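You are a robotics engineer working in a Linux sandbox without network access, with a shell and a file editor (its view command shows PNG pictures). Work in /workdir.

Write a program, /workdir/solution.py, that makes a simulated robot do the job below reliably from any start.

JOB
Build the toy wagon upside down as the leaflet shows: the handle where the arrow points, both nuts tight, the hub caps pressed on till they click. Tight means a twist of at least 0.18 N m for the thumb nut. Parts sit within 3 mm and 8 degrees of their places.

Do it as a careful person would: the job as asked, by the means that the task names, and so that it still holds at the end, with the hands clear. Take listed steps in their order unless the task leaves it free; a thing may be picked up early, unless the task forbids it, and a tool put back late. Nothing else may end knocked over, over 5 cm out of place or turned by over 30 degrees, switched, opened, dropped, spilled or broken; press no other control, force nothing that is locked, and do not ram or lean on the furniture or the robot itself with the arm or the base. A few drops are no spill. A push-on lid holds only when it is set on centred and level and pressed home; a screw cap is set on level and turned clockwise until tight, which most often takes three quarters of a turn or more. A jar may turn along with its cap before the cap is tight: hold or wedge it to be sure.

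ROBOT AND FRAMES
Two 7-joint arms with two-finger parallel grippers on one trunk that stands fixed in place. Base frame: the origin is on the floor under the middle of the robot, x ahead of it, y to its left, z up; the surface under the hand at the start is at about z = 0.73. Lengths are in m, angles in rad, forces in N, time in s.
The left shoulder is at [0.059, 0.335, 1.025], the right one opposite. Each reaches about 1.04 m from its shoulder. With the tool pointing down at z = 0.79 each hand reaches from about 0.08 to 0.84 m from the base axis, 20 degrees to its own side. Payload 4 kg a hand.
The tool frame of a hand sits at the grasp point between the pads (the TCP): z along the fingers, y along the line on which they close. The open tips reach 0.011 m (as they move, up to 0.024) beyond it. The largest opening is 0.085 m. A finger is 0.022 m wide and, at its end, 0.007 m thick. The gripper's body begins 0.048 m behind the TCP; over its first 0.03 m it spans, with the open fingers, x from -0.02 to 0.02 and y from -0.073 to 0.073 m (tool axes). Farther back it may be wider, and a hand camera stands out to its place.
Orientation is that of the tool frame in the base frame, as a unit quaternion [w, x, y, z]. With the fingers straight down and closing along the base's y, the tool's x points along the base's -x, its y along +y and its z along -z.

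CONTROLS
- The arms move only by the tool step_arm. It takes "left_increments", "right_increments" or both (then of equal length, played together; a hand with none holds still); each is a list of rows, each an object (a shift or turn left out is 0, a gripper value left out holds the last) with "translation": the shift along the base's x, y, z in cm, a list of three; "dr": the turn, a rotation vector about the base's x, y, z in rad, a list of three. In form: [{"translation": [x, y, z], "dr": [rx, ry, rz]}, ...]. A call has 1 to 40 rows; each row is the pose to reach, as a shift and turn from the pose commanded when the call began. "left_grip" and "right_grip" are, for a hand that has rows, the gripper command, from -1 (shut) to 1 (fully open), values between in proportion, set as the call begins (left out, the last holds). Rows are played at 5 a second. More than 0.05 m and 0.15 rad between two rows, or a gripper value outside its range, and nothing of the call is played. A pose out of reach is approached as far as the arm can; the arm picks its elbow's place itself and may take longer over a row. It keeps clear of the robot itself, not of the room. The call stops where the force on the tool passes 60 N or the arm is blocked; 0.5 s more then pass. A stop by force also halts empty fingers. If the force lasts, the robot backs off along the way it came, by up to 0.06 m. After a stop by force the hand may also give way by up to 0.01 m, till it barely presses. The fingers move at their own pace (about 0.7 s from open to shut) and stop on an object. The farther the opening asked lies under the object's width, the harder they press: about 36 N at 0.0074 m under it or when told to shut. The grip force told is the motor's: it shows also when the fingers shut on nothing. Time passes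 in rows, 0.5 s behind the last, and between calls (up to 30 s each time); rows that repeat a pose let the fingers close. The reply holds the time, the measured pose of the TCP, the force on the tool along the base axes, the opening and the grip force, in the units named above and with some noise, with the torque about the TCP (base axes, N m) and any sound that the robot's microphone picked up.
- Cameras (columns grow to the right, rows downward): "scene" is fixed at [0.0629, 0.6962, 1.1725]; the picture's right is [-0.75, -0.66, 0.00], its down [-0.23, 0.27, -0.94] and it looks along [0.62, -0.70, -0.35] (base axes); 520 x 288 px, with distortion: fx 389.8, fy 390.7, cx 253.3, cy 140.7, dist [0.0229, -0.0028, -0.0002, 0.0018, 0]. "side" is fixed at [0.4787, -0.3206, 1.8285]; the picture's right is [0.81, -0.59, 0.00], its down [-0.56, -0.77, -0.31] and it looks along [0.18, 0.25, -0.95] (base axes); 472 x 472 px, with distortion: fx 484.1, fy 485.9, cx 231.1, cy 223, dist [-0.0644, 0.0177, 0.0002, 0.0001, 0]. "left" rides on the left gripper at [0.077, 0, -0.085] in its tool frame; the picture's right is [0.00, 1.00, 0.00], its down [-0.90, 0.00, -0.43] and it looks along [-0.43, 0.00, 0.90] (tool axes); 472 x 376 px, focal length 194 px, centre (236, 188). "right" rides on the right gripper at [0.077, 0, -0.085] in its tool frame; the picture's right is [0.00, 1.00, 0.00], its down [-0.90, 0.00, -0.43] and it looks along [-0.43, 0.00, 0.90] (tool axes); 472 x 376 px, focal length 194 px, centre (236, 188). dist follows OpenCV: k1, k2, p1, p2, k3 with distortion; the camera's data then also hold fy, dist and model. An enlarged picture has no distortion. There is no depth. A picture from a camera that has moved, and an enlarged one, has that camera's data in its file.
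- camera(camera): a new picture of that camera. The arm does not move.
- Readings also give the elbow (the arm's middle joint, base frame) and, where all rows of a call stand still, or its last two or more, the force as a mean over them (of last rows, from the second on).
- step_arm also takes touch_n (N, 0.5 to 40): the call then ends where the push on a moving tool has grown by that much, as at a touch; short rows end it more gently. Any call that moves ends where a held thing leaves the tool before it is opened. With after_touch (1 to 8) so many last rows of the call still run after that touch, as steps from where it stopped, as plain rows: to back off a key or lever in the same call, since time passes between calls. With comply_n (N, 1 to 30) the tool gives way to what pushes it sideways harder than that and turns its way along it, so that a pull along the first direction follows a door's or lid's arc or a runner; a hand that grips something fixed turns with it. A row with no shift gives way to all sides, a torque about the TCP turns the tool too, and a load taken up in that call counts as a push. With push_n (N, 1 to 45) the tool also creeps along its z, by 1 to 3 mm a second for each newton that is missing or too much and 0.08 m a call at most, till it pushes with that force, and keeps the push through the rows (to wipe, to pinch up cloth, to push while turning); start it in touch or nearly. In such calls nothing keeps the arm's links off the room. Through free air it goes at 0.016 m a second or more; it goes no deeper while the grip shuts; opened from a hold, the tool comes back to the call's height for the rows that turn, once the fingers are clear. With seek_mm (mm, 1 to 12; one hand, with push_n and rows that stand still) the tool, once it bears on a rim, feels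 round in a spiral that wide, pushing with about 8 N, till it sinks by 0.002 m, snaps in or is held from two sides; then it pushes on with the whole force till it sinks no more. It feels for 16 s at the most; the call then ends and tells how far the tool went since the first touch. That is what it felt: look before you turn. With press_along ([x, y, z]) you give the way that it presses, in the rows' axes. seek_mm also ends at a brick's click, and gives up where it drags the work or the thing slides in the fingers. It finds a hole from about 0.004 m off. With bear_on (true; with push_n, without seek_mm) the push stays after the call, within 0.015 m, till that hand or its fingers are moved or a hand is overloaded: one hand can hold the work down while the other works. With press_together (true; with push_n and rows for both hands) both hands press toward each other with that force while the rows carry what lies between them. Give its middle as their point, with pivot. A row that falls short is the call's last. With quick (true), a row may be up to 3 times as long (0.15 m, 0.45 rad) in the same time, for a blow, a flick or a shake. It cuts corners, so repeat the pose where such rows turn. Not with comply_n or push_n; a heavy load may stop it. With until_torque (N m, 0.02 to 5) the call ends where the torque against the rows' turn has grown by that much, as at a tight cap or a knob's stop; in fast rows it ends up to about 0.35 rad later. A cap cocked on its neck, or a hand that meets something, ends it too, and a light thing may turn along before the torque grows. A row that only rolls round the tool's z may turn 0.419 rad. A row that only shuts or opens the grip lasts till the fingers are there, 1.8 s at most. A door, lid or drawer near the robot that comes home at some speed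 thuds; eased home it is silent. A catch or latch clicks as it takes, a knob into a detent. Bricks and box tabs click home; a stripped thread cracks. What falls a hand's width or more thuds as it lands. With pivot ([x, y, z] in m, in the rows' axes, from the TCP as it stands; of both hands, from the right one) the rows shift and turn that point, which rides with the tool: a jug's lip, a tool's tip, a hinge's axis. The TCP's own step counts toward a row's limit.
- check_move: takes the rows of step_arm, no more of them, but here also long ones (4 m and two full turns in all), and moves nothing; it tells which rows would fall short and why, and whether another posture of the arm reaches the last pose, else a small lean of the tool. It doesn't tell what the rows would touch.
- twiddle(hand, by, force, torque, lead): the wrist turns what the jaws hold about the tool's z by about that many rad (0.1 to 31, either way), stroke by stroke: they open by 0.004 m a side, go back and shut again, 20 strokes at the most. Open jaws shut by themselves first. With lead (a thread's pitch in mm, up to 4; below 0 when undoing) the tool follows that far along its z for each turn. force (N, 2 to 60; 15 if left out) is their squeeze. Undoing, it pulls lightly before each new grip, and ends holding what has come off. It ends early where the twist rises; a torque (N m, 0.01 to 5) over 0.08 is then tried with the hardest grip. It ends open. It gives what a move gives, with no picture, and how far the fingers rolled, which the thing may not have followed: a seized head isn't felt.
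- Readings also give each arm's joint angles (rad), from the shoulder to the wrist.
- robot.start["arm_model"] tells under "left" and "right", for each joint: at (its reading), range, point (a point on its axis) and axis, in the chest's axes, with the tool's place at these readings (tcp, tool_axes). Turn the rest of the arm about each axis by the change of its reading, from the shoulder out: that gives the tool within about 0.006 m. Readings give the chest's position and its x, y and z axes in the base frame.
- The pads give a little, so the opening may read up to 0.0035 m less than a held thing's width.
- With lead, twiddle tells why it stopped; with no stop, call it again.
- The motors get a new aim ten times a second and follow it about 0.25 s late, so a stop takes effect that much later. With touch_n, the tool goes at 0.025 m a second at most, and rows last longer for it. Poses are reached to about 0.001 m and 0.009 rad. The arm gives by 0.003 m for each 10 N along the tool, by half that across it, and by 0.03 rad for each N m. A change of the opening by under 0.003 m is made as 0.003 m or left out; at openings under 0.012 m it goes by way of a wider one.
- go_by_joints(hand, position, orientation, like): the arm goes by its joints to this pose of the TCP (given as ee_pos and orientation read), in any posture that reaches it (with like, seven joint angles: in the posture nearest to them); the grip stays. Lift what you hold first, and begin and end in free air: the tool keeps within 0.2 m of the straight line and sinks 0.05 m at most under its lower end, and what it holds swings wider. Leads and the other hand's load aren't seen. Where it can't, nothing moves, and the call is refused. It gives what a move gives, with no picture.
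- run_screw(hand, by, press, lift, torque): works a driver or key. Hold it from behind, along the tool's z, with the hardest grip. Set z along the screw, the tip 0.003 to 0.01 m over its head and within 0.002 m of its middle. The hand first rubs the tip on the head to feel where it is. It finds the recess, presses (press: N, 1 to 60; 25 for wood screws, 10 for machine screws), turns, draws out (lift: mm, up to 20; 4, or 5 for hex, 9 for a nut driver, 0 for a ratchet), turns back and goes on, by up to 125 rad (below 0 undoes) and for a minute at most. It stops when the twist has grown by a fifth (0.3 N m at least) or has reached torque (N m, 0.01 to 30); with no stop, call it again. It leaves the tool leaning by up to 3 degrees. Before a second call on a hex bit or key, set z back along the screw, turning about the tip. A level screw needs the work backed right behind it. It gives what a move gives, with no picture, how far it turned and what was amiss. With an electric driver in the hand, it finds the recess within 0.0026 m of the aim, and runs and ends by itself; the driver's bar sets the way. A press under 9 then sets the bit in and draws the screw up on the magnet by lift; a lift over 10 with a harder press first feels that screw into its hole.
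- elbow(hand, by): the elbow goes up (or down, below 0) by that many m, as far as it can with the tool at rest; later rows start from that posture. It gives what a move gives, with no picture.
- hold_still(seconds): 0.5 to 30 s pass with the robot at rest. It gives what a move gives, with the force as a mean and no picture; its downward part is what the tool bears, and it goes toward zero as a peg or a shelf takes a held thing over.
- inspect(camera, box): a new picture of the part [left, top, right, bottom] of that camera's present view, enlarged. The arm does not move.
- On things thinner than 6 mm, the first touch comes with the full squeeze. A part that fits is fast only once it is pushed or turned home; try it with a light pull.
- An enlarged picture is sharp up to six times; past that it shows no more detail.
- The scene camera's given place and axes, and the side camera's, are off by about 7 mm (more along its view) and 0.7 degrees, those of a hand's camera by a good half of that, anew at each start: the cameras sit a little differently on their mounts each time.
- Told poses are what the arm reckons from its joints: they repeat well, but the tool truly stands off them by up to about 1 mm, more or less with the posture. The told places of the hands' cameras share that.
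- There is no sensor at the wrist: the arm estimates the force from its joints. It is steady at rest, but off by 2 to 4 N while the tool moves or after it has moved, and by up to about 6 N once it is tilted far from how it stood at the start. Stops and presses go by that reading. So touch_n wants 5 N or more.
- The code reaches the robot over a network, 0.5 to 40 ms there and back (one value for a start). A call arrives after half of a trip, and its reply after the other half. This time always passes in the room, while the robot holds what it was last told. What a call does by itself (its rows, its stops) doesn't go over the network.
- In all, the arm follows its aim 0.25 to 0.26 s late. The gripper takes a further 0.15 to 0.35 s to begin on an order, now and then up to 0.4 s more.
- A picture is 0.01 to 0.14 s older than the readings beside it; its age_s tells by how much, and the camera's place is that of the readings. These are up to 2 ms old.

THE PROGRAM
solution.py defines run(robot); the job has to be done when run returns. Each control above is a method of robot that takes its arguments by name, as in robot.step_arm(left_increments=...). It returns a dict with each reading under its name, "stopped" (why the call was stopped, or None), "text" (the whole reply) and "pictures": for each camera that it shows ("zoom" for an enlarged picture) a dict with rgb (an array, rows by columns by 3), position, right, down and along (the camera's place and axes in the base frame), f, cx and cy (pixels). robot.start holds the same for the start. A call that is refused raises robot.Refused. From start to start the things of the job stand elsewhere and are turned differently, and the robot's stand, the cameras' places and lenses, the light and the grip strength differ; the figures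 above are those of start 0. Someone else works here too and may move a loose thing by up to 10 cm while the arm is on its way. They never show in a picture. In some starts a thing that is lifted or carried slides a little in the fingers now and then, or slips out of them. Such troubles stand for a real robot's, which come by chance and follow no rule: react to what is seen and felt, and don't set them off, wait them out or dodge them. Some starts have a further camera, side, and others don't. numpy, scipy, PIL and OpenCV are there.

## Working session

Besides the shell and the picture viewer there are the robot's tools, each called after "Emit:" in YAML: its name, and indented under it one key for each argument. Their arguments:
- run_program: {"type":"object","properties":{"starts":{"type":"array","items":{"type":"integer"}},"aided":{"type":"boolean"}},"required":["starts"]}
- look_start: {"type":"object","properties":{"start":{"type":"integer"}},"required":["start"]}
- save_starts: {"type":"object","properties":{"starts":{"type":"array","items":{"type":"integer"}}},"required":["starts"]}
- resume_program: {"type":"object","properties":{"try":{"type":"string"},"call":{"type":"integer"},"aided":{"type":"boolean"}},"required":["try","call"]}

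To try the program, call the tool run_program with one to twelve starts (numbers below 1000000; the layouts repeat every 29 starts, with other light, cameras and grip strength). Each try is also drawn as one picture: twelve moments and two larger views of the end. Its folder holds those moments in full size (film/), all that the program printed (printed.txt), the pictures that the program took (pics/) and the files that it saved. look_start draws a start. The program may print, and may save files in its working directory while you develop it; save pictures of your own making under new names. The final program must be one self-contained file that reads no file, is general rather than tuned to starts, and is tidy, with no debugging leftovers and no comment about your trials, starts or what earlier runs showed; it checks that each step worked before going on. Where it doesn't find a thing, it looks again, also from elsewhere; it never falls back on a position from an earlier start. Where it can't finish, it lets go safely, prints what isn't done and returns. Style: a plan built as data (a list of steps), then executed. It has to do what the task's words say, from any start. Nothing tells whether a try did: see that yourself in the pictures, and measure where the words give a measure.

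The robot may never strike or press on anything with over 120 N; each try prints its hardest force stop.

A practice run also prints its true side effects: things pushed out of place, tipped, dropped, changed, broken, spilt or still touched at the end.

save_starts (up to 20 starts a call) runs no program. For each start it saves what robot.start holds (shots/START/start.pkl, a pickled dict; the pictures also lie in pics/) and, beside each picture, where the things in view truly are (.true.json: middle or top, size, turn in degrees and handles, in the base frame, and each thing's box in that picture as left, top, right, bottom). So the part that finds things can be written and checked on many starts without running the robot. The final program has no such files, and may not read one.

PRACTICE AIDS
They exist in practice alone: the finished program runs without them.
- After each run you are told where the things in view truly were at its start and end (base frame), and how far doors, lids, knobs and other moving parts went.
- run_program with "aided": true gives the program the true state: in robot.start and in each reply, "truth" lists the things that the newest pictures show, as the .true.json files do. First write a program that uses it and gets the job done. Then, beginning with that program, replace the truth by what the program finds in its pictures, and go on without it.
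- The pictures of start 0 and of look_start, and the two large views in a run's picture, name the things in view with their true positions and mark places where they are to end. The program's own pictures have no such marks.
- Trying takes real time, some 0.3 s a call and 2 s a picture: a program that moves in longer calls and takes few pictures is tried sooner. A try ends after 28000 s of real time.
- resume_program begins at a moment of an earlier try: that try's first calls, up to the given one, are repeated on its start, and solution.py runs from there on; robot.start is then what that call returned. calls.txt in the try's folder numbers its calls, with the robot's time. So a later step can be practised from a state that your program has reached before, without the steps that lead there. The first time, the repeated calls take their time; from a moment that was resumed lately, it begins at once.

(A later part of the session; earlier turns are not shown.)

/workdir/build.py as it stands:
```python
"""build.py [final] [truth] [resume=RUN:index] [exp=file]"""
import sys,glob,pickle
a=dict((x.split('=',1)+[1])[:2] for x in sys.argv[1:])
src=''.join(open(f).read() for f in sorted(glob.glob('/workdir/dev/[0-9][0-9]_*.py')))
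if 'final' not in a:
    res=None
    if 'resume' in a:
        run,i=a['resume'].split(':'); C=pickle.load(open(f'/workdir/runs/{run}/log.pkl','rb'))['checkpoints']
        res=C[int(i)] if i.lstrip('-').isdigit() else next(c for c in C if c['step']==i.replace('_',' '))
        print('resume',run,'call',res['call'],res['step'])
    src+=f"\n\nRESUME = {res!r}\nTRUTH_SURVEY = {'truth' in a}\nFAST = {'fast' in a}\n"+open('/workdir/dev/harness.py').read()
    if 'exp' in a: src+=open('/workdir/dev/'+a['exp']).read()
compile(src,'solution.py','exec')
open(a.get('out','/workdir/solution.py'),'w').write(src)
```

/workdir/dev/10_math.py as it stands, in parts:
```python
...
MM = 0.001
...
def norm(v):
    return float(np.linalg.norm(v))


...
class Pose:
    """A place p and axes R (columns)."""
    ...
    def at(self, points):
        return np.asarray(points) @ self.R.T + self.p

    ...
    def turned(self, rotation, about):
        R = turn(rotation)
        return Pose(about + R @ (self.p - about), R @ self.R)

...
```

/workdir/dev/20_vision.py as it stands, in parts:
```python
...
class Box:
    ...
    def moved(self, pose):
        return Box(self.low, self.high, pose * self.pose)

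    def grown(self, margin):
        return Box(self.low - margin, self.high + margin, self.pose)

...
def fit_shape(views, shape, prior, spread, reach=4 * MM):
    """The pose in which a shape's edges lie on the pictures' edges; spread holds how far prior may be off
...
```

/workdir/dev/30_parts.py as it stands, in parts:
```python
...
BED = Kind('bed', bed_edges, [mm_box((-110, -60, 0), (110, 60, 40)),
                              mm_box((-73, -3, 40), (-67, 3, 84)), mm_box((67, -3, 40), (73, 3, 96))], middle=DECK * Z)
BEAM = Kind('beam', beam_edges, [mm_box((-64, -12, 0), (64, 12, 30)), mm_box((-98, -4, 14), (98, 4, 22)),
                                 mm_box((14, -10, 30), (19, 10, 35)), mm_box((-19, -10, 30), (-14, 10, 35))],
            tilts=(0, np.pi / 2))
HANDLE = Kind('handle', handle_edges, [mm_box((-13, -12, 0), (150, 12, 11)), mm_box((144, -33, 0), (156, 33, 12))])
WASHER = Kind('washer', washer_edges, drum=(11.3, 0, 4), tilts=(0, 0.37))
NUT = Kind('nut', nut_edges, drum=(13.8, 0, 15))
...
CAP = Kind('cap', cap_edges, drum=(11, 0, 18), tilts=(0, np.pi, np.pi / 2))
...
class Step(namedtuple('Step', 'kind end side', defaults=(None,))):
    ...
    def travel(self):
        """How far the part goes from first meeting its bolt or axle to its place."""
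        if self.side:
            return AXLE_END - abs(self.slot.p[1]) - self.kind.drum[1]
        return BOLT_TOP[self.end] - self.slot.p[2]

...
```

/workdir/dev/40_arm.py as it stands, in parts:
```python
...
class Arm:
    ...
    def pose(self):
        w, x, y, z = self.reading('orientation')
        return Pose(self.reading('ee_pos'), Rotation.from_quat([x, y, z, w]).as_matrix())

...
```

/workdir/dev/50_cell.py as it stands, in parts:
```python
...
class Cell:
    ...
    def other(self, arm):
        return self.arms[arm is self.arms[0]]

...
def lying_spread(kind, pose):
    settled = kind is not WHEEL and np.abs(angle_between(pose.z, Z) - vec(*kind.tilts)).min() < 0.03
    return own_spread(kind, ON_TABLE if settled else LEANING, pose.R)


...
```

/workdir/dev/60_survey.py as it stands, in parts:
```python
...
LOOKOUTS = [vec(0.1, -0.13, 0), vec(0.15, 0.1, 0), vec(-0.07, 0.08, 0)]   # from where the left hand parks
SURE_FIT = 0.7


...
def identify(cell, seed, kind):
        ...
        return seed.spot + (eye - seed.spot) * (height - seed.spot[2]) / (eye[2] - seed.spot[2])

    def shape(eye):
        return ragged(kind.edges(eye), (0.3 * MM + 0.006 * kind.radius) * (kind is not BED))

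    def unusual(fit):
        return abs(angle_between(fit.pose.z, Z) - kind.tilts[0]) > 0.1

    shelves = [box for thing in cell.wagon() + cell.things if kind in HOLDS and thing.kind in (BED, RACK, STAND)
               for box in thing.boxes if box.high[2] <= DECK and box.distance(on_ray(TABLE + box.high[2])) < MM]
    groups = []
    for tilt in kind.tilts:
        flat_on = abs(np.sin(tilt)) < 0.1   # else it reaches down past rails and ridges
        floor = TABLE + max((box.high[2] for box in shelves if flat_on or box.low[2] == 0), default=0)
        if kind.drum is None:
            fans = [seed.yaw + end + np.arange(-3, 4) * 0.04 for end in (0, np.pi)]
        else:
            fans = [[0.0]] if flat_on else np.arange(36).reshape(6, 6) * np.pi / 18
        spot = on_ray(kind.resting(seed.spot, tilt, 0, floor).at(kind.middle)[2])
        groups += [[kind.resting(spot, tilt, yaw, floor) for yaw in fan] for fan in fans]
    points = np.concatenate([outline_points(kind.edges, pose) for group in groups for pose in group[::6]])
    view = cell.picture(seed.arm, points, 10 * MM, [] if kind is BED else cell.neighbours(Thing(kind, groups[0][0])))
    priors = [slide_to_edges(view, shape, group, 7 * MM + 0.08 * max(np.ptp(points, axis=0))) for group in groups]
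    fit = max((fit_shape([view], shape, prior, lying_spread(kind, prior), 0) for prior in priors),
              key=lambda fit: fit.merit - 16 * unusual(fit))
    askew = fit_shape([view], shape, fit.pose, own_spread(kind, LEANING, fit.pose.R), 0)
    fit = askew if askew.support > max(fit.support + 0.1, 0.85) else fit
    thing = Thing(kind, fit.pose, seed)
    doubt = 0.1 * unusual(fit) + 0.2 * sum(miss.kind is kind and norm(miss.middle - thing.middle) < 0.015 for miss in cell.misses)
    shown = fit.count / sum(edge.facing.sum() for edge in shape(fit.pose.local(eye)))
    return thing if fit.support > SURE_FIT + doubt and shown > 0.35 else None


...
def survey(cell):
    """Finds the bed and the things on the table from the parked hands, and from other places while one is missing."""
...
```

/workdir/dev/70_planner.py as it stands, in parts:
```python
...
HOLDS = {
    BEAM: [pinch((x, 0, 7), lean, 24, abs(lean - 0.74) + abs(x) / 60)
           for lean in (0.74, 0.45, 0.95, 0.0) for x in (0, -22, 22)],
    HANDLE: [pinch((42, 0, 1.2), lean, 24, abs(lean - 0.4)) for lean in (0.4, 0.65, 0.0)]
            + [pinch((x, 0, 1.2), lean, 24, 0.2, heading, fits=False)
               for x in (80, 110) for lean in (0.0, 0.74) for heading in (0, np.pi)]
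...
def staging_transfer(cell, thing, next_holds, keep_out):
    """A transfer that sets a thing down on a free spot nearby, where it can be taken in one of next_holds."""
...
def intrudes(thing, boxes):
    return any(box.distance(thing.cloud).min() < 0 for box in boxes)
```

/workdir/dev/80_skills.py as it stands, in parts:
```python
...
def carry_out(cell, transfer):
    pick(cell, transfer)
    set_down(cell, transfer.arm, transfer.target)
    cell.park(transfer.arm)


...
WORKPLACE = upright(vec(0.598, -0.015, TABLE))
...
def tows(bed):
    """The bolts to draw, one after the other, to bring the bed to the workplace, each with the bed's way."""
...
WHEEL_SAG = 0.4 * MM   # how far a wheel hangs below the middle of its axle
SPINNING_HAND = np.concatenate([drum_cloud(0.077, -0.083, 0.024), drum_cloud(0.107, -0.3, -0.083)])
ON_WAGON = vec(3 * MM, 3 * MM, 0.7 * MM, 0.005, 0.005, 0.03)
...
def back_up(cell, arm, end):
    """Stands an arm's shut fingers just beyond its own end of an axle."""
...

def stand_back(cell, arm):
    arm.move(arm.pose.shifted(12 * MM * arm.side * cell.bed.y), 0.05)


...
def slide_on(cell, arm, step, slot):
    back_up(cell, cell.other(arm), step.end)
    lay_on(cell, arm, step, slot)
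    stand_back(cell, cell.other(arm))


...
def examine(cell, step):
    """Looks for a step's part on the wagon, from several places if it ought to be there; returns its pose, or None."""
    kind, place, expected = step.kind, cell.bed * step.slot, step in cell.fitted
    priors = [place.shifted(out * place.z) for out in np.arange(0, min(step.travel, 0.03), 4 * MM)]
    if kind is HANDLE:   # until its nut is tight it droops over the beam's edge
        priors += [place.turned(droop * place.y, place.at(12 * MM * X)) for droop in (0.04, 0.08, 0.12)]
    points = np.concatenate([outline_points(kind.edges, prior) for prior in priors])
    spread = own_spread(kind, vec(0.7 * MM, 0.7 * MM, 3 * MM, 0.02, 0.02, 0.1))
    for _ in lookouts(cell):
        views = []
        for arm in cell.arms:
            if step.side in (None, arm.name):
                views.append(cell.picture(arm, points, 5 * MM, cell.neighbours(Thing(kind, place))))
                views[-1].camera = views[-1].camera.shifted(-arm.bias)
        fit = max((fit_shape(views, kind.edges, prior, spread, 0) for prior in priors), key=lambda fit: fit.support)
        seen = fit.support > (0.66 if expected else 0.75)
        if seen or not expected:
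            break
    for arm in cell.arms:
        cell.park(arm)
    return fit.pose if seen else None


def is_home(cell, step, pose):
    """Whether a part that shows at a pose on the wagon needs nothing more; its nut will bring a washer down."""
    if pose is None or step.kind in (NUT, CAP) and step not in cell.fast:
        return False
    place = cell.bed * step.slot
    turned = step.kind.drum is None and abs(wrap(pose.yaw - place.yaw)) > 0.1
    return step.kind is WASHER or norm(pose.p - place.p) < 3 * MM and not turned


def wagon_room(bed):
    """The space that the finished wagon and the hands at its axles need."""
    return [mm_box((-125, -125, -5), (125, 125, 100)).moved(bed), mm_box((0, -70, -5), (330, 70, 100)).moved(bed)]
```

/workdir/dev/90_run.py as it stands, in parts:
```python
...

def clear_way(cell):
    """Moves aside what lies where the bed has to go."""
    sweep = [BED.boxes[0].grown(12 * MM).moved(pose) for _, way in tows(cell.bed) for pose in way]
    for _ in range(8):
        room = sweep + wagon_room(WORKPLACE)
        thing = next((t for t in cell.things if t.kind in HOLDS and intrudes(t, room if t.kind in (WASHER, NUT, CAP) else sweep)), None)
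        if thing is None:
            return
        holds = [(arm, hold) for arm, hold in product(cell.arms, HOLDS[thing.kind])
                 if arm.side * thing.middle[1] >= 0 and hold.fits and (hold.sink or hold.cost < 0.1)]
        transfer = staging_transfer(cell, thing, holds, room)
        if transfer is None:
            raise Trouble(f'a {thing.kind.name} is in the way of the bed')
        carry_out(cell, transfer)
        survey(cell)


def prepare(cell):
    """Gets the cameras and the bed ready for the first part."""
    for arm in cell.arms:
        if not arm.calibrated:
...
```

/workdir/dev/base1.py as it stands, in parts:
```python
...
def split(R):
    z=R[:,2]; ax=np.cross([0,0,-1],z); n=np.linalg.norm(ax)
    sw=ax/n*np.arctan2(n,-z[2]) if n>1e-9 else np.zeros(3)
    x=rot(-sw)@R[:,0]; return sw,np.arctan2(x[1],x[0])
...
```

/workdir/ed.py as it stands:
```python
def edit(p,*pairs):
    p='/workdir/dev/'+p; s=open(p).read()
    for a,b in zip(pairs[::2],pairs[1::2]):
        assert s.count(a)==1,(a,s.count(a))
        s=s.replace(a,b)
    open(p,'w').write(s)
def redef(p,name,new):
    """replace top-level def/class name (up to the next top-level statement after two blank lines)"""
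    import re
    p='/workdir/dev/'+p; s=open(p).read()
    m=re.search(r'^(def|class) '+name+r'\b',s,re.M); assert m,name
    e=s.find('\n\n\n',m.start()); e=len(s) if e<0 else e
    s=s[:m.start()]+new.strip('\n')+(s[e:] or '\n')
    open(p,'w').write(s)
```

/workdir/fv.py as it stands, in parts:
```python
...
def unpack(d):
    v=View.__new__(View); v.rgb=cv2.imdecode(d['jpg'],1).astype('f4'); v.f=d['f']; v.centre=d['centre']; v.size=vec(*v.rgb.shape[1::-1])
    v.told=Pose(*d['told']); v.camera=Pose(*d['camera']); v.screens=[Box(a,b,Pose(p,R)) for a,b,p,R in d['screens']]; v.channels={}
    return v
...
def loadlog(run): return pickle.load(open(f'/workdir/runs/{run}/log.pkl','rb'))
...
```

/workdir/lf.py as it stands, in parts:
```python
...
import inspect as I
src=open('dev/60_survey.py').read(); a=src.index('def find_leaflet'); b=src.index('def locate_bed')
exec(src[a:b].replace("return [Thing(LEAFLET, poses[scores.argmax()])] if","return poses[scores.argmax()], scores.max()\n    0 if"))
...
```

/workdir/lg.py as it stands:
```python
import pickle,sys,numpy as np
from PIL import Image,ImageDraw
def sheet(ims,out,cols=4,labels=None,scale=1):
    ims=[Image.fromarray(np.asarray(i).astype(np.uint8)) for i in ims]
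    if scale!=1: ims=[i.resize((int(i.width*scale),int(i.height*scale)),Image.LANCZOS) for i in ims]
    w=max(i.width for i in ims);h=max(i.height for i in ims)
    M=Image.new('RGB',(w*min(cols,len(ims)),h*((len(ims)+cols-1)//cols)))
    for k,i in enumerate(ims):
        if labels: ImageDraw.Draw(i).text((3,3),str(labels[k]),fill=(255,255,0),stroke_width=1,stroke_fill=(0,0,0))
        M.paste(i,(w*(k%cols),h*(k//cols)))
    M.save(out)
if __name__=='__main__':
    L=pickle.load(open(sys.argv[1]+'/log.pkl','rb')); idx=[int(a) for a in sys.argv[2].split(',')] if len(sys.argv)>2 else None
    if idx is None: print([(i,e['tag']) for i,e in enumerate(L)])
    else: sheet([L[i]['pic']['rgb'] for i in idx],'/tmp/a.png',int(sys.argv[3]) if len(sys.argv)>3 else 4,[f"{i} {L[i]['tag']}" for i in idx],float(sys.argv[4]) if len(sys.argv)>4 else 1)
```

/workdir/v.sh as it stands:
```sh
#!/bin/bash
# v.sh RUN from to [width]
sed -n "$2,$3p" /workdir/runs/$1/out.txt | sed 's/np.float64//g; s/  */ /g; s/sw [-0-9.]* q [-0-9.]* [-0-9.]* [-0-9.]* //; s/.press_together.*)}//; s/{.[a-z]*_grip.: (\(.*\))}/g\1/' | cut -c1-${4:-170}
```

View /tmp/a.png

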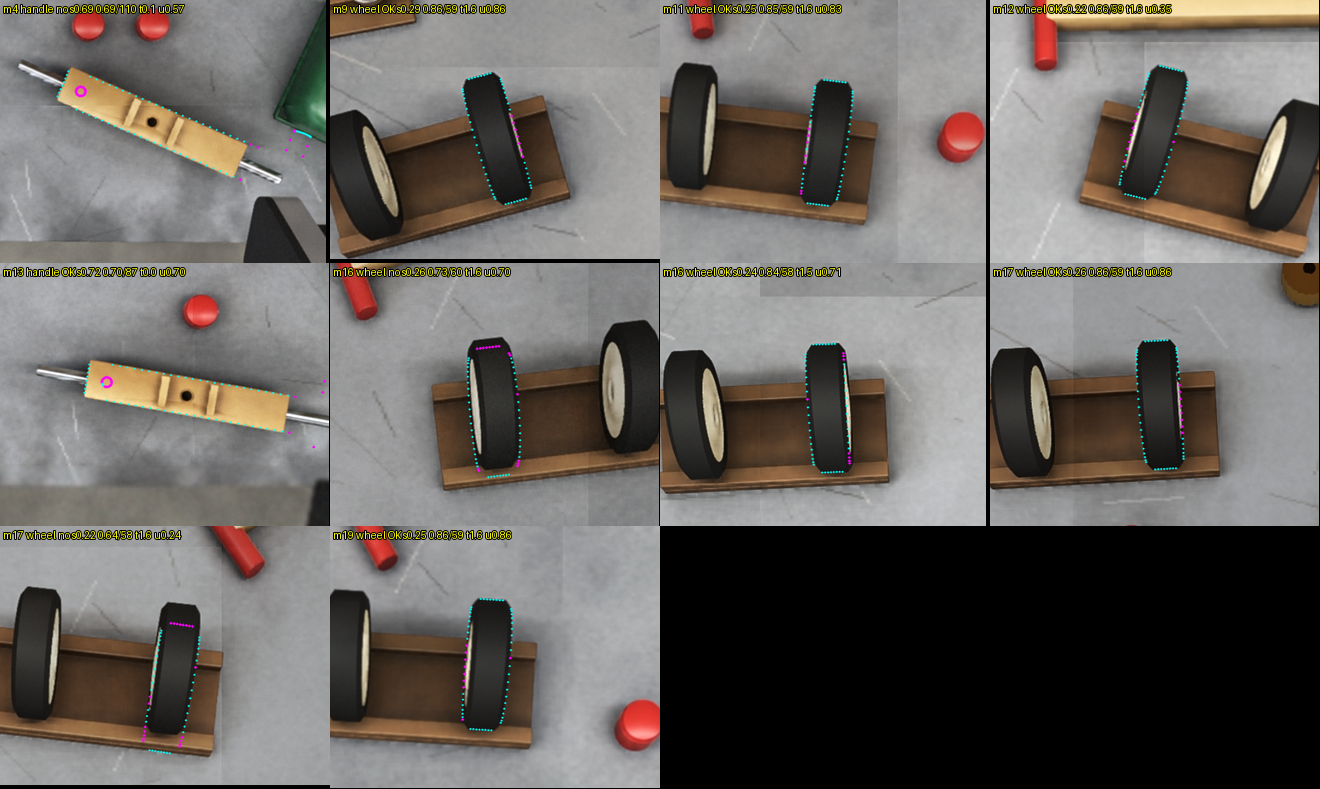

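```bash
cd /workdir; python - <<'E'
from ed import *
edit('60_survey.py',"""    fit = max((fit_shape([view], shape, prior, lying_spread(kind, prior), 0) for prior in priors),
              key=lambda fit: fit.merit - 16 * unusual(fit))
""","""    fit = max((fit_shape([view], shape, prior, lying_spread(kind, prior), 0) for prior in priors), key=rating)
    fit = max(fit, fit_shape([view], shape, fit.pose, lying_spread(kind, fit.pose), 10 * MM), key=rating)
""","""    shelves = [box""","""    def rating(fit):
        return fit.merit - 16 * unusual(fit)

    shelves = [box""","SURE_FIT = 0.7\n","SURE_FIT = 0.77\n","doubt = 0.1 *","doubt = 0.05 *")
E
(OMP_NUM_THREADS=1 python st.py | grep -v 'MISSING { '); cat > rf.py <<'E'
exec(open('/workdir/fv.py').read().split("if __name__")[0])
for run in sys.argv[2:]:
    for i,f in enumerate(loadlog(run)['fits']):
        if f['shape']==sys.argv[1]:
            v=unpack(f['view']); r=fit_shape([v],globals()[f['shape']],Pose(*f['prior']),f['spread'],f['reach'])
            print(run[-2:],i,f['who'][:6],'%.2f>%.2f/%d'%(f['support'],r.support,r.count),np.round((r.pose.p-f['pose'][0])*1000,1),end=' | ')
    print()
E
python rf.py beam_edges 022_start31 022_start33 022_start34 022_start37 022_start40 022_start48
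```

```text
6 ('023_start41', 1) MISSING {'beam': 1 21
bed 44 sup [1. 1. 1.] shown [1. 1. 1.] err [1.25 1.98 2.67]
wheel 88 sup [0.85 0.9  0.99] shown [0.88 0.91 0.93] err [1.47 2.55 3.43]
handle 22 sup [0.99 1.   1.  ] shown [0.94 0.99 1.  ] err [0.84 2.04 2.25]
    near m4 0.69/0.74 t6/0 e307; m13 0.70/0.62 t0/0 e359
beam 43 sup [0.98 1.   1.  ] shown [0.37 0.96 1.  ] err [0.89 1.61 1.95]
cap 88 sup [0.88 0.97 1.  ] shown [0.45 0.8  1.  ] err [1.02 1.48 2.22]
    REJ m2 0.78/1.02 t90/0 e7
    TILT m3 0.88/1.00 t0/88 e1
rack 44 sup [0.97 0.98 0.98] shown [0.45 0.49 0.73] err [0. 0. 0.]
    TILT m2 0.97/0.53 t8/0 e0; m3 1.00/1.00 t9/0 e0
stand 22 sup [0.88 0.91 0.95] shown [0.84 1.   1.  ] err [0. 0. 0.]
nut 44 sup [0.91 0.92 1.  ] shown [0.83 0.83 1.  ] err [1.1  1.67 1.86]
    TILT m14 1.00/0.85 t7/0 e2
washer 44 sup [0.83 0.87 0.94] shown [0.93 1.   1.  ] err [1.39 2.34 3.07]
    TILT m8 0.94/1.00 t21/170 e1
31 18 pick 1.00>1.00/82 [0. 0. 0.] | 31 20 check_ 0.89>0.89/53 [0. 0. 0.] | 31 21 check_ 0.89>0.89/53 [0. 0. 0.] | 31 22 pick 0.99>0.99/90 [0. 0. 0.] | 31 24 check_ 0.89>0.89/56 [0. 0. 0.] | 31 25 check_ 0.84>0.84/56 [0. 0. 0.] | 
33 16 pick 0.96>0.96/82 [0. 0. 0.] | 33 18 check_ 0.79>0.79/53 [0. 0. 0.] | 33 19 check_ 0.92>0.92/53 [0. 0. 0.] | 33 20 pick 1.00>1.00/80 [0. 0. 0.] | 33 22 check_ 0.88>0.88/52 [0. 0. 0.] | 33 23 check_ 0.88>0.88/52 [0. 0. 0.] | 
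34 15 pick 1.00>1.00/80 [0. 0. 0.] | 34 17 check_ 0.98>0.98/51 [0. 0. 0.] | 34 18 check_ 0.98>0.98/52 [0. 0. 0.] | 34 19 pick 0.98>0.98/90 [0. 0. 0.] | 34 21 check_ 0.85>0.85/55 [0. 0. 0.] | 34 22 check_ 0.85>0.85/55 [0. 0. 0.] | 
37 12 pick 1.00>1.00/78 [0. 0. 0.] | 37 13 check_ 0.85>0.85/54 [0. 0. 0.] | 37 14 check_ 0.82>0.82/56 [0. 0. 0.] | 37 17 pick 0.96>0.96/81 [0. 0. 0.] | 37 19 check_ 0.83>0.83/54 [0. 0. 0.] | 37 20 check_ 0.83>0.83/54 [0. 0. 0.] | 37 21 pick 0.98>0.98/90 [0. 0. 0.] | 37 23 check_ 1.00>1.00/56 [0. 0. 0.] | 37 24 check_ 1.00>1.00/56 [0. 0. 0.] | 37 49 line_u 1.00>1.00/26 [0. 0. 0.] | 37 53 line_u 1.00>1.00/24 [0. 0. 0.] | 37 57 line_u 0.96>0.96/28 [0. 0. 0.] | 37 61 line_u 1.00>1.00/24 [0. 0. 0.] | 
40 16 pick 0.99>0.99/90 [0. 0. 0.] | 40 18 check_ 0.89>0.89/57 [0. 0. 0.] | 40 19 check_ 0.89>0.89/57 [0. 0. 0.] | 40 20 pick 0.96>0.96/82 [0. 0. 0.] | 40 22 check_ 0.87>0.87/53 [0. 0. 0.] | 40 23 check_ 0.87>0.87/53 [0. 0. 0.] | 
48 15 pick 0.99>0.99/82 [0. 0. 0.] | 48 17 check_ 0.89>0.89/55 [0. 0. 0.] | 48 18 check_ 0.89>0.89/56 [0. 0. 0.] | 48 19 pick 1.00>1.00/90 [0. 0. 0.] | 48 21 check_ 0.87>0.87/54 [0. 0. 0.] | 48 22 check_ 0.86>0.86/56 [0. 0. 0.] | 
```

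```bash
cd /workdir; python - <<'E'
from ed import *
redef('90_run.py','clear_way','''
def clear_way(cell):
    """Moves aside what lies where the bed has to go."""
    sweep = [BED.boxes[0].grown(12 * MM).moved(pose) for _, way in tows(cell.bed) for pose in way]
    room = sweep + wagon_room(WORKPLACE)

    def aside(thing):
        holds = [(arm, hold) for arm, hold in product(cell.arms, HOLDS[thing.kind])
                 if arm.side * thing.middle[1] >= 0 and hold.fits and (hold.sink or hold.cost < 0.1)]
        return staging_transfer(cell, thing, holds, room)

    for _ in range(8):
        in_way = [thing for thing in cell.things if thing.kind in (WASHER, NUT, CAP) and intrudes(thing, room)
                  or thing.kind in (BEAM, HANDLE) and intrudes(thing, sweep)]
        transfer = next(filter(None, map(aside, in_way)), None)
        if transfer is None:
            return
        carry_out(cell, transfer)
        survey(cell)
''')
edit('80_skills.py',"""        priors += [place.turned(droop * place.y, place.at(12 * MM * X)) for droop in (0.04, 0.08, 0.12)]
""","""        priors += [place.turned(droop * place.y, place.at(BEAM_EDGE)) for droop in (0.04, 0.08, 0.12)]
""","""for prior in priors), key=lambda fit: fit.support)
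""","""for prior in priors),
                  key=lambda fit: fit.support - 10 * norm(fit.pose.p - place.p))
""","""    return step.kind is WASHER or norm(pose.p - place.p) < 3 * MM and not turned
""","""    seat = BEAM_EDGE * (step.kind is HANDLE)
    return step.kind is WASHER or norm(pose.at(seat) - place.at(seat)) < 3 * MM and not turned
""","SPINNING_HAND =","BEAM_EDGE = 12 * MM * X   # where the handle leaves its beam\nSPINNING_HAND =",
"""def stand_back(cell, arm):
""",'''def oppose(cell, arm, step):
    """Stands the other hand at the far end of a step's axle."""
    if arm.side * arm.pose.p[1] < 0.05:
        cell.travel(arm, arm.park)
    back_up(cell, cell.other(arm), step.end)


def stand_back(cell, arm):
''',"""    back_up(cell, cell.other(arm), step.end)
    lay_on""","""    oppose(cell, arm, step)
    lay_on""","""    back_up(cell, cell.other(arm), step.end)
    clicks""","""    oppose(cell, arm, step)
    clicks""","""        back_up(cell, cell.other(arm), step.end)
    held""","""        oppose(cell, arm, step)
    held""")
E
python build.py
```

```text
(no output)
```

Emit:
run_program:
  starts: [72,74,75,76,77,87,94,102]
  aided: true

```text
start 72: the program ran to its end; ended at 1382 s after 634 calls; force stops 0; side effects: none; picture: runs/026_start72/film.png
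truly, at the start (base frame, m): wagon bed middle [0.644, -0.009, 0.778], turned -57.0 degrees; axle beam middle [0.535, 0.269, 0.747], turned -101.0 degrees; wagon wheel middle [0.72, 0.213, 0.764], turned -174.0 degrees; wagon wheel middle [0.727, 0.148, 0.764], turned -174.0 degrees; thick washer middle [0.85, -0.153, 0.74], turned -75.0 degrees; axle beam middle [0.571, -0.23, 0.747], turned -95.0 degrees; wagon wheel middle [0.733, -0.222, 0.764], turned 2.0 degrees; wagon wheel middle [0.735, -0.288, 0.764], turned 2.0 degrees; thick washer middle [0.863, -0.201, 0.74], turned -75.0 degrees; wagon handle middle [0.829, 0.28, 0.736], turned 3.0 degrees; hub cap middle [0.622, 0.227, 0.739], turned -122.0 degrees; hub cap middle [0.68, 0.307, 0.739], turned -73.0 degrees; thumb nut middle [0.576, -0.379, 0.737], turned -79.0 degrees; hub cap middle [0.663, -0.191, 0.739], turned -69.0 degrees; hub cap middle [0.624, -0.301, 0.739], turned -104.0 degrees; thumb nut middle [0.651, -0.406, 0.737], turned -113.0 degrees
truly, at the end (base frame, m): wagon bed middle [0.605, -0.021, 0.778], turned -89.0 degrees; axle beam middle [0.535, -0.022, 0.787], turned -89.0 degrees; wagon wheel middle [0.673, 0.054, 0.787], turned 2.0 degrees; wagon wheel middle [0.534, 0.051, 0.787], turned -179.0 degrees; thick washer middle [0.675, -0.019, 0.814], turned -100.0 degrees; axle beam middle [0.675, -0.019, 0.787], turned -88.0 degrees; wagon wheel middle [0.536, -0.095, 0.787], turned 1.0 degrees; wagon wheel middle [0.678, -0.092, 0.787], turned 2.0 degrees; thick washer middle [0.535, -0.022, 0.802], turned 64.0 degrees; wagon handle middle [0.746, -0.018, 0.806], turned -90.0 degrees; hub cap middle [0.534, 0.071, 0.788], turned 1.0 degrees; hub cap middle [0.672, 0.074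, 0.788], turned -178.0 degrees; thumb nut middle [0.535, -0.023, 0.811], turned -6.0 degrees; hub cap middle [0.537, -0.115, 0.788], turned -179.0 degrees; hub cap middle [0.679, -0.112, 0.788], turned 2.0 degrees; thumb nut middle [0.675, -0.019, 0.823], turned -92.0 degrees
Not done: rear beam.

start 74: the program ran to its end; ended at 1350 s after 621 calls; force stops 0; side effects: none; picture: runs/026_start74/film.png
truly, at the start (base frame, m): wagon bed middle [0.648, -0.036, 0.778], turned -57.0 degrees; axle beam middle [0.541, 0.284, 0.747], turned -98.0 degrees; wagon wheel middle [0.741, 0.229, 0.764], turned 177.0 degrees; wagon wheel middle [0.738, 0.163, 0.764], turned 177.0 degrees; thick washer middle [0.837, -0.123, 0.74], turned -84.0 degrees; axle beam middle [0.531, -0.233, 0.747], turned -76.0 degrees; wagon wheel middle [0.735, -0.223, 0.764], turned -23.0 degrees; wagon wheel middle [0.709, -0.283, 0.764], turned -23.0 degrees; thick washer middle [0.842, -0.173, 0.74], turned -84.0 degrees; wagon handle middle [0.828, 0.209, 0.736], turned -3.0 degrees; hub cap middle [0.601, 0.138, 0.739], turned -57.0 degrees; hub cap middle [0.665, 0.152, 0.739], turned -78.0 degrees; thumb nut middle [0.552, -0.373, 0.737], turned -65.0 degrees; hub cap middle [0.613, -0.226, 0.739], turned -99.0 degrees; hub cap middle [0.622, -0.305, 0.739], turned -96.0 degrees; thumb nut middle [0.711, -0.366, 0.737], turned -107.0 degrees
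truly, at the end (base frame, m): wagon bed middle [0.605, -0.011, 0.778], turned -84.0 degrees; axle beam middle [0.675, -0.004, 0.787], turned -85.0 degrees; wagon wheel middle [0.668, 0.069, 0.787], turned 5.0 degrees; wagon wheel middle [0.528, 0.055, 0.787], turned -175.0 degrees; thick washer middle [0.674, -0.003, 0.814], turned -59.0 degrees; axle beam middle [0.535, -0.018, 0.787], turned -85.0 degrees; wagon wheel middle [0.542, -0.091, 0.787], turned 5.0 degrees; wagon wheel middle [0.682, -0.077, 0.787], turned 5.0 degrees; thick washer middle [0.536, -0.018, 0.802], turned -38.0 degrees; wagon handle middle [0.746, -0.002, 0.806], turned -89.0 degrees; hub cap middle [0.527, 0.075, 0.788], turned -175.0 degrees; hub cap middle [0.666, 0.089, 0.788], turned -174.0 degrees; thumb nut middle [0.535, -0.017, 0.811], turned 12.0 degrees; hub cap middle [0.544, -0.111, 0.788], turned 5.0 degrees; hub cap middle [0.684, -0.096, 0.788], turned 5.0 degrees; thumb nut middle [0.675, -0.004, 0.823], turned -91.0 degrees
The wagon is built.

start 75: the program ran to its end; ended at 1328 s after 606 calls; force stops 0; side effects: none; picture: runs/026_start75/film.png
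truly, at the start (base frame, m): wagon bed middle [0.654, 0.01, 0.778], turned -69.0 degrees; axle beam middle [0.604, 0.203, 0.747], turned -91.0 degrees; wagon wheel middle [0.736, 0.229, 0.764], turned 175.0 degrees; wagon wheel middle [0.73, 0.164, 0.764], turned 175.0 degrees; thick washer middle [0.823, -0.119, 0.74], turned -79.0 degrees; axle beam middle [0.557, -0.24, 0.747], turned -68.0 degrees; wagon wheel middle [0.724, -0.176, 0.764], turned 15.0 degrees; wagon wheel middle [0.741, -0.24, 0.764], turned 15.0 degrees; thick washer middle [0.833, -0.168, 0.74], turned -79.0 degrees; wagon handle middle [0.839, 0.265, 0.736], turned 12.0 degrees; hub cap middle [0.564, 0.166, 0.739], turned -92.0 degrees; hub cap middle [0.551, 0.218, 0.739], turned -66.0 degrees; thumb nut middle [0.596, -0.361, 0.737], turned -63.0 degrees; hub cap middle [0.66, -0.19, 0.739], turned -70.0 degrees; hub cap middle [0.649, -0.287, 0.739], turned -94.0 degrees; thumb nut middle [0.673, -0.35, 0.737], turned -61.0 degrees
truly, at the end (base frame, m): wagon bed middle [0.604, -0.015, 0.778], turned -87.0 degrees; axle beam middle [0.674, -0.011, 0.787], turned -86.0 degrees; wagon wheel middle [0.669, 0.062, 0.787], turned -176.0 degrees; wagon wheel middle [0.53, 0.053, 0.787], turned -177.0 degrees; thick washer middle [0.534, -0.019, 0.802], turned -42.0 degrees; axle beam middle [0.534, -0.02, 0.787], turned -87.0 degrees; wagon wheel middle [0.538, -0.093, 0.787], turned -177.0 degrees; wagon wheel middle [0.678, -0.085, 0.787], turned 4.0 degrees; thick washer middle [0.673, -0.01, 0.814], turned -54.0 degrees; wagon handle middle [0.745, -0.008, 0.806], turned -87.0 degrees; hub cap middle [0.529, 0.073, 0.788], turned -177.0 degrees; hub cap middle [0.668, 0.082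, 0.788], turned -176.0 degrees; thumb nut middle [0.534, -0.019, 0.811], turned 13.0 degrees; hub cap middle [0.539, -0.113, 0.788], turned -177.0 degrees; hub cap middle [0.679, -0.104, 0.788], turned 3.0 degrees; thumb nut middle [0.674, -0.011, 0.823], turned -46.0 degrees
The wagon is built.

start 76: the program ran to its end; ended at 1392 s after 648 calls; force stops 0; side effects: none; picture: runs/026_start76/film.png
truly, at the start (base frame, m): wagon bed middle [0.713, 0.02, 0.778], turned -80.0 degrees; axle beam middle [0.534, 0.211, 0.747], turned -94.0 degrees; wagon wheel middle [0.738, 0.323, 0.764], turned 177.0 degrees; wagon wheel middle [0.735, 0.257, 0.764], turned 177.0 degrees; thick washer middle [0.821, -0.192, 0.74], turned -83.0 degrees; axle beam middle [0.575, -0.213, 0.747], turned -83.0 degrees; wagon wheel middle [0.713, -0.2, 0.764], turned 13.0 degrees; wagon wheel middle [0.728, -0.265, 0.764], turned 13.0 degrees; thick washer middle [0.827, -0.242, 0.74], turned -83.0 degrees; wagon handle middle [0.83, 0.276, 0.736], turned -4.0 degrees; hub cap middle [0.648, 0.138, 0.739], turned -101.0 degrees; hub cap middle [0.653, 0.229, 0.739], turned -87.0 degrees; thumb nut middle [0.583, -0.36, 0.737], turned -122.0 degrees; hub cap middle [0.632, -0.128, 0.739], turned -68.0 degrees; hub cap middle [0.653, -0.295, 0.739], turned -126.0 degrees; thumb nut middle [0.772, -0.353, 0.737], turned -88.0 degrees
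truly, at the end (base frame, m): wagon bed middle [0.604, -0.024, 0.778], turned -85.0 degrees; axle beam middle [0.673, -0.018, 0.787], turned -85.0 degrees; wagon wheel middle [0.667, 0.055, 0.787], turned 5.0 degrees; wagon wheel middle [0.528, 0.043, 0.787], turned -176.0 degrees; thick washer middle [0.534, -0.03, 0.802], turned -40.0 degrees; axle beam middle [0.534, -0.03, 0.787], turned -85.0 degrees; wagon wheel middle [0.54, -0.102, 0.787], turned -175.0 degrees; wagon wheel middle [0.68, -0.091, 0.787], turned 5.0 degrees; thick washer middle [0.673, -0.018, 0.814], turned -52.0 degrees; wagon handle middle [0.744, -0.013, 0.806], turned -86.0 degrees; hub cap middle [0.527, 0.063, 0.788], turned -175.0 degrees; hub cap middle [0.665, 0.074, 0.788], turned -175.0 degrees; thumb nut middle [0.534, -0.03, 0.811], turned -52.0 degrees; hub cap middle [0.682, -0.111, 0.788], turned -175.0 degrees; hub cap middle [0.541, -0.122, 0.788], turned 5.0 degrees; thumb nut middle [0.673, -0.019, 0.823], turned -14.0 degrees
The wagon is built.

start 77: the program ran to its end; ended at 1363 s after 633 calls; force stops 0; side effects: none; picture: runs/026_start77/film.png
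truly, at the start (base frame, m): wagon bed middle [0.669, -0.047, 0.778], turned -65.0 degrees; axle beam middle [0.595, 0.304, 0.747], turned -82.0 degrees; wagon wheel middle [0.737, 0.184, 0.764], turned 158.0 degrees; wagon wheel middle [0.713, 0.123, 0.764], turned 158.0 degrees; thick washer middle [0.828, -0.211, 0.74], turned -93.0 degrees; axle beam middle [0.526, -0.283, 0.747], turned -103.0 degrees; wagon wheel middle [0.755, -0.192, 0.764], turned 0.0 degrees; wagon wheel middle [0.755, -0.258, 0.764], turned 0.0 degrees; thick washer middle [0.825, -0.261, 0.74], turned -93.0 degrees; wagon handle middle [0.821, 0.227, 0.736], turned 1.0 degrees; hub cap middle [0.526, 0.123, 0.739], turned -71.0 degrees; hub cap middle [0.689, 0.276, 0.739], turned -74.0 degrees; thumb nut middle [0.671, -0.379, 0.737], turned -81.0 degrees; hub cap middle [0.696, -0.229, 0.739], turned -71.0 degrees; hub cap middle [0.655, -0.278, 0.739], turned -76.0 degrees; thumb nut middle [0.78, -0.377, 0.737], turned -87.0 degrees
truly, at the end (base frame, m): wagon bed middle [0.604, -0.016, 0.778], turned -88.0 degrees; axle beam middle [0.674, -0.014, 0.787], turned -87.0 degrees; wagon wheel middle [0.671, 0.059, 0.787], turned 3.0 degrees; wagon wheel middle [0.532, 0.054, 0.787], turned -178.0 degrees; thick washer middle [0.534, -0.019, 0.802], turned 30.0 degrees; axle beam middle [0.535, -0.019, 0.787], turned -88.0 degrees; wagon wheel middle [0.538, -0.092, 0.787], turned -178.0 degrees; wagon wheel middle [0.678, -0.087, 0.787], turned 3.0 degrees; thick washer middle [0.674, -0.013, 0.814], turned -43.0 degrees; wagon handle middle [0.745, -0.008, 0.806], turned -86.0 degrees; hub cap middle [0.531, 0.074, 0.788], turned -178.0 degrees; hub cap middle [0.67, 0.079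, 0.788], turned -177.0 degrees; thumb nut middle [0.534, -0.018, 0.811], turned -12.0 degrees; hub cap middle [0.538, -0.112, 0.788], turned -178.0 degrees; hub cap middle [0.679, -0.106, 0.788], turned -177.0 degrees; thumb nut middle [0.674, -0.013, 0.823], turned -64.0 degrees
The wagon is built.

start 87: the program ran to its end; ended at 1306 s after 602 calls; force stops 0; side effects: none; picture: runs/026_start87/film.png
truly, at the start (base frame, m): wagon bed middle [0.712, 0.03, 0.778], turned -98.0 degrees; axle beam middle [0.579, 0.273, 0.747], turned -93.0 degrees; wagon wheel middle [0.725, 0.305, 0.764], turned -176.0 degrees; wagon wheel middle [0.73, 0.239, 0.764], turned -176.0 degrees; thick washer middle [0.867, -0.223, 0.74], turned -106.0 degrees; axle beam middle [0.548, -0.301, 0.747], turned -125.0 degrees; wagon wheel middle [0.745, -0.219, 0.764], turned 2.0 degrees; wagon wheel middle [0.747, -0.285, 0.764], turned 2.0 degrees; thick washer middle [0.853, -0.271, 0.74], turned -106.0 degrees; wagon handle middle [0.896, 0.155, 0.736], turned 7.0 degrees; hub cap middle [0.626, 0.137, 0.739], turned -115.0 degrees; hub cap middle [0.769, 0.148, 0.739], turned -78.0 degrees; thumb nut middle [0.567, -0.391, 0.737], turned -92.0 degrees; hub cap middle [0.568, -0.16, 0.739], turned -115.0 degrees; hub cap middle [0.635, -0.304, 0.739], turned -84.0 degrees; thumb nut middle [0.688, -0.372, 0.737], turned -127.0 degrees
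truly, at the end (base frame, m): wagon bed middle [0.606, -0.018, 0.778], turned -91.0 degrees; axle beam middle [0.535, -0.016, 0.787], turned -91.0 degrees; wagon wheel middle [0.676, 0.054, 0.787], turned -1.0 degrees; wagon wheel middle [0.537, 0.057, 0.787], turned 179.0 degrees; thick washer middle [0.536, -0.016, 0.802], turned -72.0 degrees; axle beam middle [0.676, -0.019, 0.787], turned -91.0 degrees; wagon wheel middle [0.534, -0.089, 0.787], turned 179.0 degrees; wagon wheel middle [0.675, -0.092, 0.787], turned -1.0 degrees; thick washer middle [0.675, -0.019, 0.814], turned -65.0 degrees; wagon handle middle [0.747, -0.019, 0.806], turned -90.0 degrees; hub cap middle [0.537, 0.077, 0.788], turned -1.0 degrees; hub cap middle [0.677, 0.074, 0.788], turned -1.0 degrees; thumb nut middle [0.676, -0.019, 0.823], turned -59.0 degrees; hub cap middle [0.533, -0.109, 0.788], turned -1.0 degrees; hub cap middle [0.675, -0.112, 0.788], turned 179.0 degrees; thumb nut middle [0.536, -0.016, 0.811], turned -58.0 degrees
The wagon is built.

start 94: the program ran to its end; ended at 1362 s after 630 calls; force stops 0; side effects: none; picture: runs/026_start94/film.png
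truly, at the start (base frame, m): wagon bed middle [0.644, 0.032, 0.778], turned -115.0 degrees; axle beam middle [0.567, 0.226, 0.747], turned -114.0 degrees; wagon wheel middle [0.723, 0.249, 0.764], turned -167.0 degrees; wagon wheel middle [0.737, 0.185, 0.764], turned -167.0 degrees; thick washer middle [0.805, -0.158, 0.74], turned -81.0 degrees; axle beam middle [0.587, -0.175, 0.747], turned -89.0 degrees; wagon wheel middle [0.729, -0.129, 0.764], turned -16.0 degrees; wagon wheel middle [0.71, -0.193, 0.764], turned -16.0 degrees; thick washer middle [0.813, -0.207, 0.74], turned -81.0 degrees; wagon handle middle [0.848, 0.102, 0.736], turned 3.0 degrees; hub cap middle [0.634, 0.222, 0.739], turned -80.0 degrees; hub cap middle [0.634, 0.267, 0.739], turned -114.0 degrees; thumb nut middle [0.603, -0.323, 0.737], turned -92.0 degrees; hub cap middle [0.648, -0.12, 0.739], turned -83.0 degrees; hub cap middle [0.655, -0.283, 0.739], turned -93.0 degrees; thumb nut middle [0.706, -0.266, 0.737], turned -94.0 degrees
truly, at the end (base frame, m): wagon bed middle [0.604, -0.01, 0.778], turned -94.0 degrees; axle beam middle [0.535, -0.005, 0.787], turned -94.0 degrees; wagon wheel middle [0.679, 0.059, 0.787], turned -4.0 degrees; wagon wheel middle [0.54, 0.068, 0.787], turned 176.0 degrees; thick washer middle [0.535, -0.005, 0.802], turned -47.0 degrees; axle beam middle [0.674, -0.014, 0.787], turned -94.0 degrees; wagon wheel middle [0.669, -0.087, 0.787], turned -4.0 degrees; wagon wheel middle [0.529, -0.078, 0.787], turned 176.0 degrees; thick washer middle [0.674, -0.014, 0.814], turned -60.0 degrees; wagon handle middle [0.745, -0.018, 0.806], turned -93.0 degrees; hub cap middle [0.542, 0.088, 0.788], turned 176.0 degrees; hub cap middle [0.68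, 0.079, 0.788], turned -4.0 degrees; thumb nut middle [0.674, -0.015, 0.823], turned -86.0 degrees; hub cap middle [0.528, -0.098, 0.788], turned -5.0 degrees; hub cap middle [0.668, -0.107, 0.788], turned -4.0 degrees; thumb nut middle [0.534, -0.004, 0.811], turned -17.0 degrees
The wagon is built.

start 102: the program ran to its end; ended at 498 s after 375 calls; force stops 0; side effects: tw axle1 on the floor; picture: runs/026_start102/film.png
truly, at the start (base frame, m): wagon bed middle [0.713, -0.02, 0.778], turned -91.0 degrees; axle beam middle [0.558, 0.258, 0.747], turned -123.0 degrees; wagon wheel middle [0.733, 0.28, 0.764], turned 173.0 degrees; wagon wheel middle [0.726, 0.215, 0.764], turned 173.0 degrees; thick washer middle [0.832, -0.153, 0.74], turned -86.0 degrees; axle beam middle [0.575, -0.292, 0.747], turned -85.0 degrees; wagon wheel middle [0.739, -0.153, 0.764], turned -18.0 degrees; wagon wheel middle [0.719, -0.216, 0.764], turned -18.0 degrees; thick washer middle [0.835, -0.202, 0.74], turned -86.0 degrees; wagon handle middle [0.824, 0.215, 0.736], turned 0.0 degrees; hub cap middle [0.603, 0.146, 0.739], turned -52.0 degrees; hub cap middle [0.654, 0.292, 0.739], turned -101.0 degrees; thumb nut middle [0.737, -0.281, 0.737], turned -92.0 degrees; hub cap middle [0.559, -0.073, 0.739], turned -63.0 degrees; hub cap middle [0.631, -0.176, 0.739], turned -65.0 degrees; thumb nut middle [0.711, -0.359, 0.737], turned -85.0 degrees
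truly, at the end (base frame, m): wagon bed middle [0.597, -0.014, 0.778], turned -91.0 degrees; axle beam middle [0.527, -0.012, 0.787], turned -92.0 degrees; wagon wheel middle [0.733, 0.28, 0.764], turned 173.0 degrees; wagon wheel middle [0.726, 0.215, 0.764], turned 173.0 degrees; thick washer middle [0.832, -0.153, 0.74], turned -86.0 degrees; axle beam middle [-0.008, -0.31, 0.012], turned -154.0 degrees; wagon wheel middle [0.739, -0.153, 0.764], turned -18.0 degrees; wagon wheel middle [0.719, -0.216, 0.764], turned -18.0 degrees; thick washer middle [0.835, -0.202, 0.74], turned -86.0 degrees; wagon handle middle [0.824, 0.215, 0.736], turned 0.0 degrees; hub cap middle [0.603, 0.146, 0.739], turned -52.0 degrees; hub cap middle [0.654, 0.292, 0.739], turned -101.0 degrees; thumb nut middle [0.737, -0.281, 0.737], turned -92.0 degrees; hub cap middle [0.65, -0.29, 0.739], turned -83.0 degrees; hub cap middle [0.631, -0.176, 0.739], turned -65.0 degrees; thumb nut middle [0.711, -0.359, 0.737], turned -85.0 degrees
Trouble with the front beam: no beam is in sight.
Not done: front beam, front handle, rear washer, front washer, rear nut, front nut, rear left wheel, rear right wheel, front left wheel, front right wheel, rear left cap, rear right cap, front left cap, front right cap.
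```

```bash
cd /workdir; cat > tr.sh <<'E'
#!/bin/bash
for d in /workdir/runs/$1_*; do echo "== ${d##*start} $(grep '^END' $d/out.txt | cut -d' ' -f4-)"; grep -n 'TROUBLE\|Error\|^mend' $d/out.txt | cut -c1-130 | head -${2:-8}; grep -n ' ov.*\(ODD [^b]\|MISSING\|TILTED\)' $d/out.txt | sed 's/bed.*bias \[[^]]*\]//; s/  */ /g' | cut -c1-170 | head -${3:-3}; done
E
chmod +x tr.sh; ./tr.sh 026; n=$(grep -n 'fit_part front beam' runs/026_start102/out.txt | head -1 | cut -d: -f1); ./v.sh 026_start102 $n $((n+32)) 220
```

```text
== 102 calls 375 cpu 118 real 773
122:TROUBLE fit_part the rear beam stuck 33 mm short
147:TROUBLE line_up the beam slipped out of the fingers
200:TROUBLE fit_part no beam is in sight
216:TROUBLE fit_part no beam is in sight
232:TROUBLE fit_part no beam is in sight
248:TROUBLE fit_part no beam is in sight
264:TROUBLE fit_part no beam is in sight
281:TROUBLE fit_part no beam is in sight
161: ov14 x4 ids 2 MISSING {'beam': 1}
196: ov22 x4 ids 3 MISSING {'beam': 1}
212: ov30 x4 ids 2 MISSING {'beam': 1}
== 72 calls 634 cpu 140 real 3310
== 74 calls 621 cpu 134 real 3570
== 75 calls 606 cpu 134 real 3422
== 76 calls 648 cpu 148 real 3393
316:TROUBLE pick the fingers did not close on the nut
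== 77 calls 633 cpu 152 real 3325
178:TROUBLE pick the washer lies otherwise than it seemed
183: ov20 x1 ids 2 ODD washer [ 827.8 -210.3 742.5] err 1 tilt 21/0 TILTED washer [ 827.8 -210.3 742.5] 21
211: ov22 x1 ids 4 MISSING {'stand': 1}
238: ov24 x1 ids 4 MISSING {'stand': 1}
== 87 calls 602 cpu 133 real 3564
256:TROUBLE line_up the nut slipped out of the fingers
== 94 calls 630 cpu 146 real 3393
46: ov6 x1 ids 24 ODD washer [ 805.1 -156.8 740.2] err 1 tilt 21/0 TILTED washer [ 805.1 -156.8 740.2] 21
fit_part front beam [#224 cpu 63 real 482]
TROUBLE fit_part no beam is in sight
recover [#224 cpu 63 real 483]
survey [#224 cpu 63 real 483]
 #229 326s lookouts 6 l [ 615.1 169.3 1039.9] F [-0.1 -1.3 -2.1] w 38.3/0 
 #230 328s lookouts 6 r [ 615.1 -169.8 1039.7] F [0.2 1.3 0.3] w 0.0/28 
 #233 331s lookouts 7 l [ 664.8 399.9 1040. ] F [ 0. -0.8 -0.9] w 38.3/0 
 #234 333s lookouts 7 r [ 664.9 -400.1 1040.2] F [0.9 1.8 0.1] w 0.0/29 
 #237 336s lookouts 7 l [ 444.6 380.6 1039.9] F [-0.3 -1. -2.2] w 38.3/0 
 #238 338s lookouts 7 r [ 445. -379.7 1040. ] F [1.4 1.2 1.2] w 0.0/28 
 #241 340s travel 4 l [ 515.3 299.4 1040. ] F [-1. -2.6 -2. ] w 38.3/0 
 #242 342s travel 4 r [ 514.6 -299.1 1040.3] F [-1.2 -0.9 -0.4] w 0.0/28 
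 #243 344s straighten go_by_joints r [ 515.1 -300. 1039.9] F [1.4 0.9 0.1] w 0.0/28 
 ov30 x4 ids 2 bed [596.7 -14.1] -1.4 bias [-0.4 1. 0. ] MISSING {'beam': 1}
review [#243 cpu 70 real 524]
 exam3 front beam on=False sup 0.00 n 119 off [0. 0. 0.] [0. 0. 0.]
fit_part front beam [#245 cpu 71 real 525]
TROUBLE fit_part no beam is in sight
recover [#245 cpu 71 real 526]
survey [#245 cpu 71 real 526]
 #250 350s lookouts 6 l [ 615.4 170.1 1039.7] F [-0.8 -0.9 -1.6] w 38.3/0 
 #251 352s lookouts 6 r [ 614.9 -169.8 1040.5] F [ 0.5 0.2 -1.7] w 0.0/28 
 #254 355s lookouts 7 l [ 665.3 400. 1040.4] F [-1.5 -1.3 -0.6] w 38.3/0 
 #255 357s lookouts 7 r [ 665.3 -399.9 1039.4] F [ 0.9 1.6 -0.8] w 0.0/28 
 #258 360s lookouts 7 l [ 443.9 379.7 1039.8] F [-0.6 -2.4 -0.7] w 38.3/0 
 #259 362s lookouts 7 r [ 444.8 -379.9 1040.2] F [1.8 0.7 1.3] w 0.0/28 
 #262 364s travel 4 l [ 515.1 300.6 1040.2] F [-1.3 -1.9 -1.7] w 38.3/0 
 #263 367s straighten go_by_joints l [ 514.9 299.7 1040.3] F [ 0.4 -1.6 -2. ] w 38.3/0 
 #264 368s travel 4 r [ 515.1 -300.6 1040. ] F [ 0.3 -0.5 -0.1] w 0.0/28 
 ov38 x4 ids 2 bed [596.7 -14.1] -1.4 bias [-0.4 1. 0.1] MISSING {'beam': 1}
review [#264 cpu 78 real 565]
 exam4 front beam on=False sup 0.00 n 119 off [0. 0. 0.] [0. 0. 0.]
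fit_part front beam [#266 cpu 78 real 566]
```

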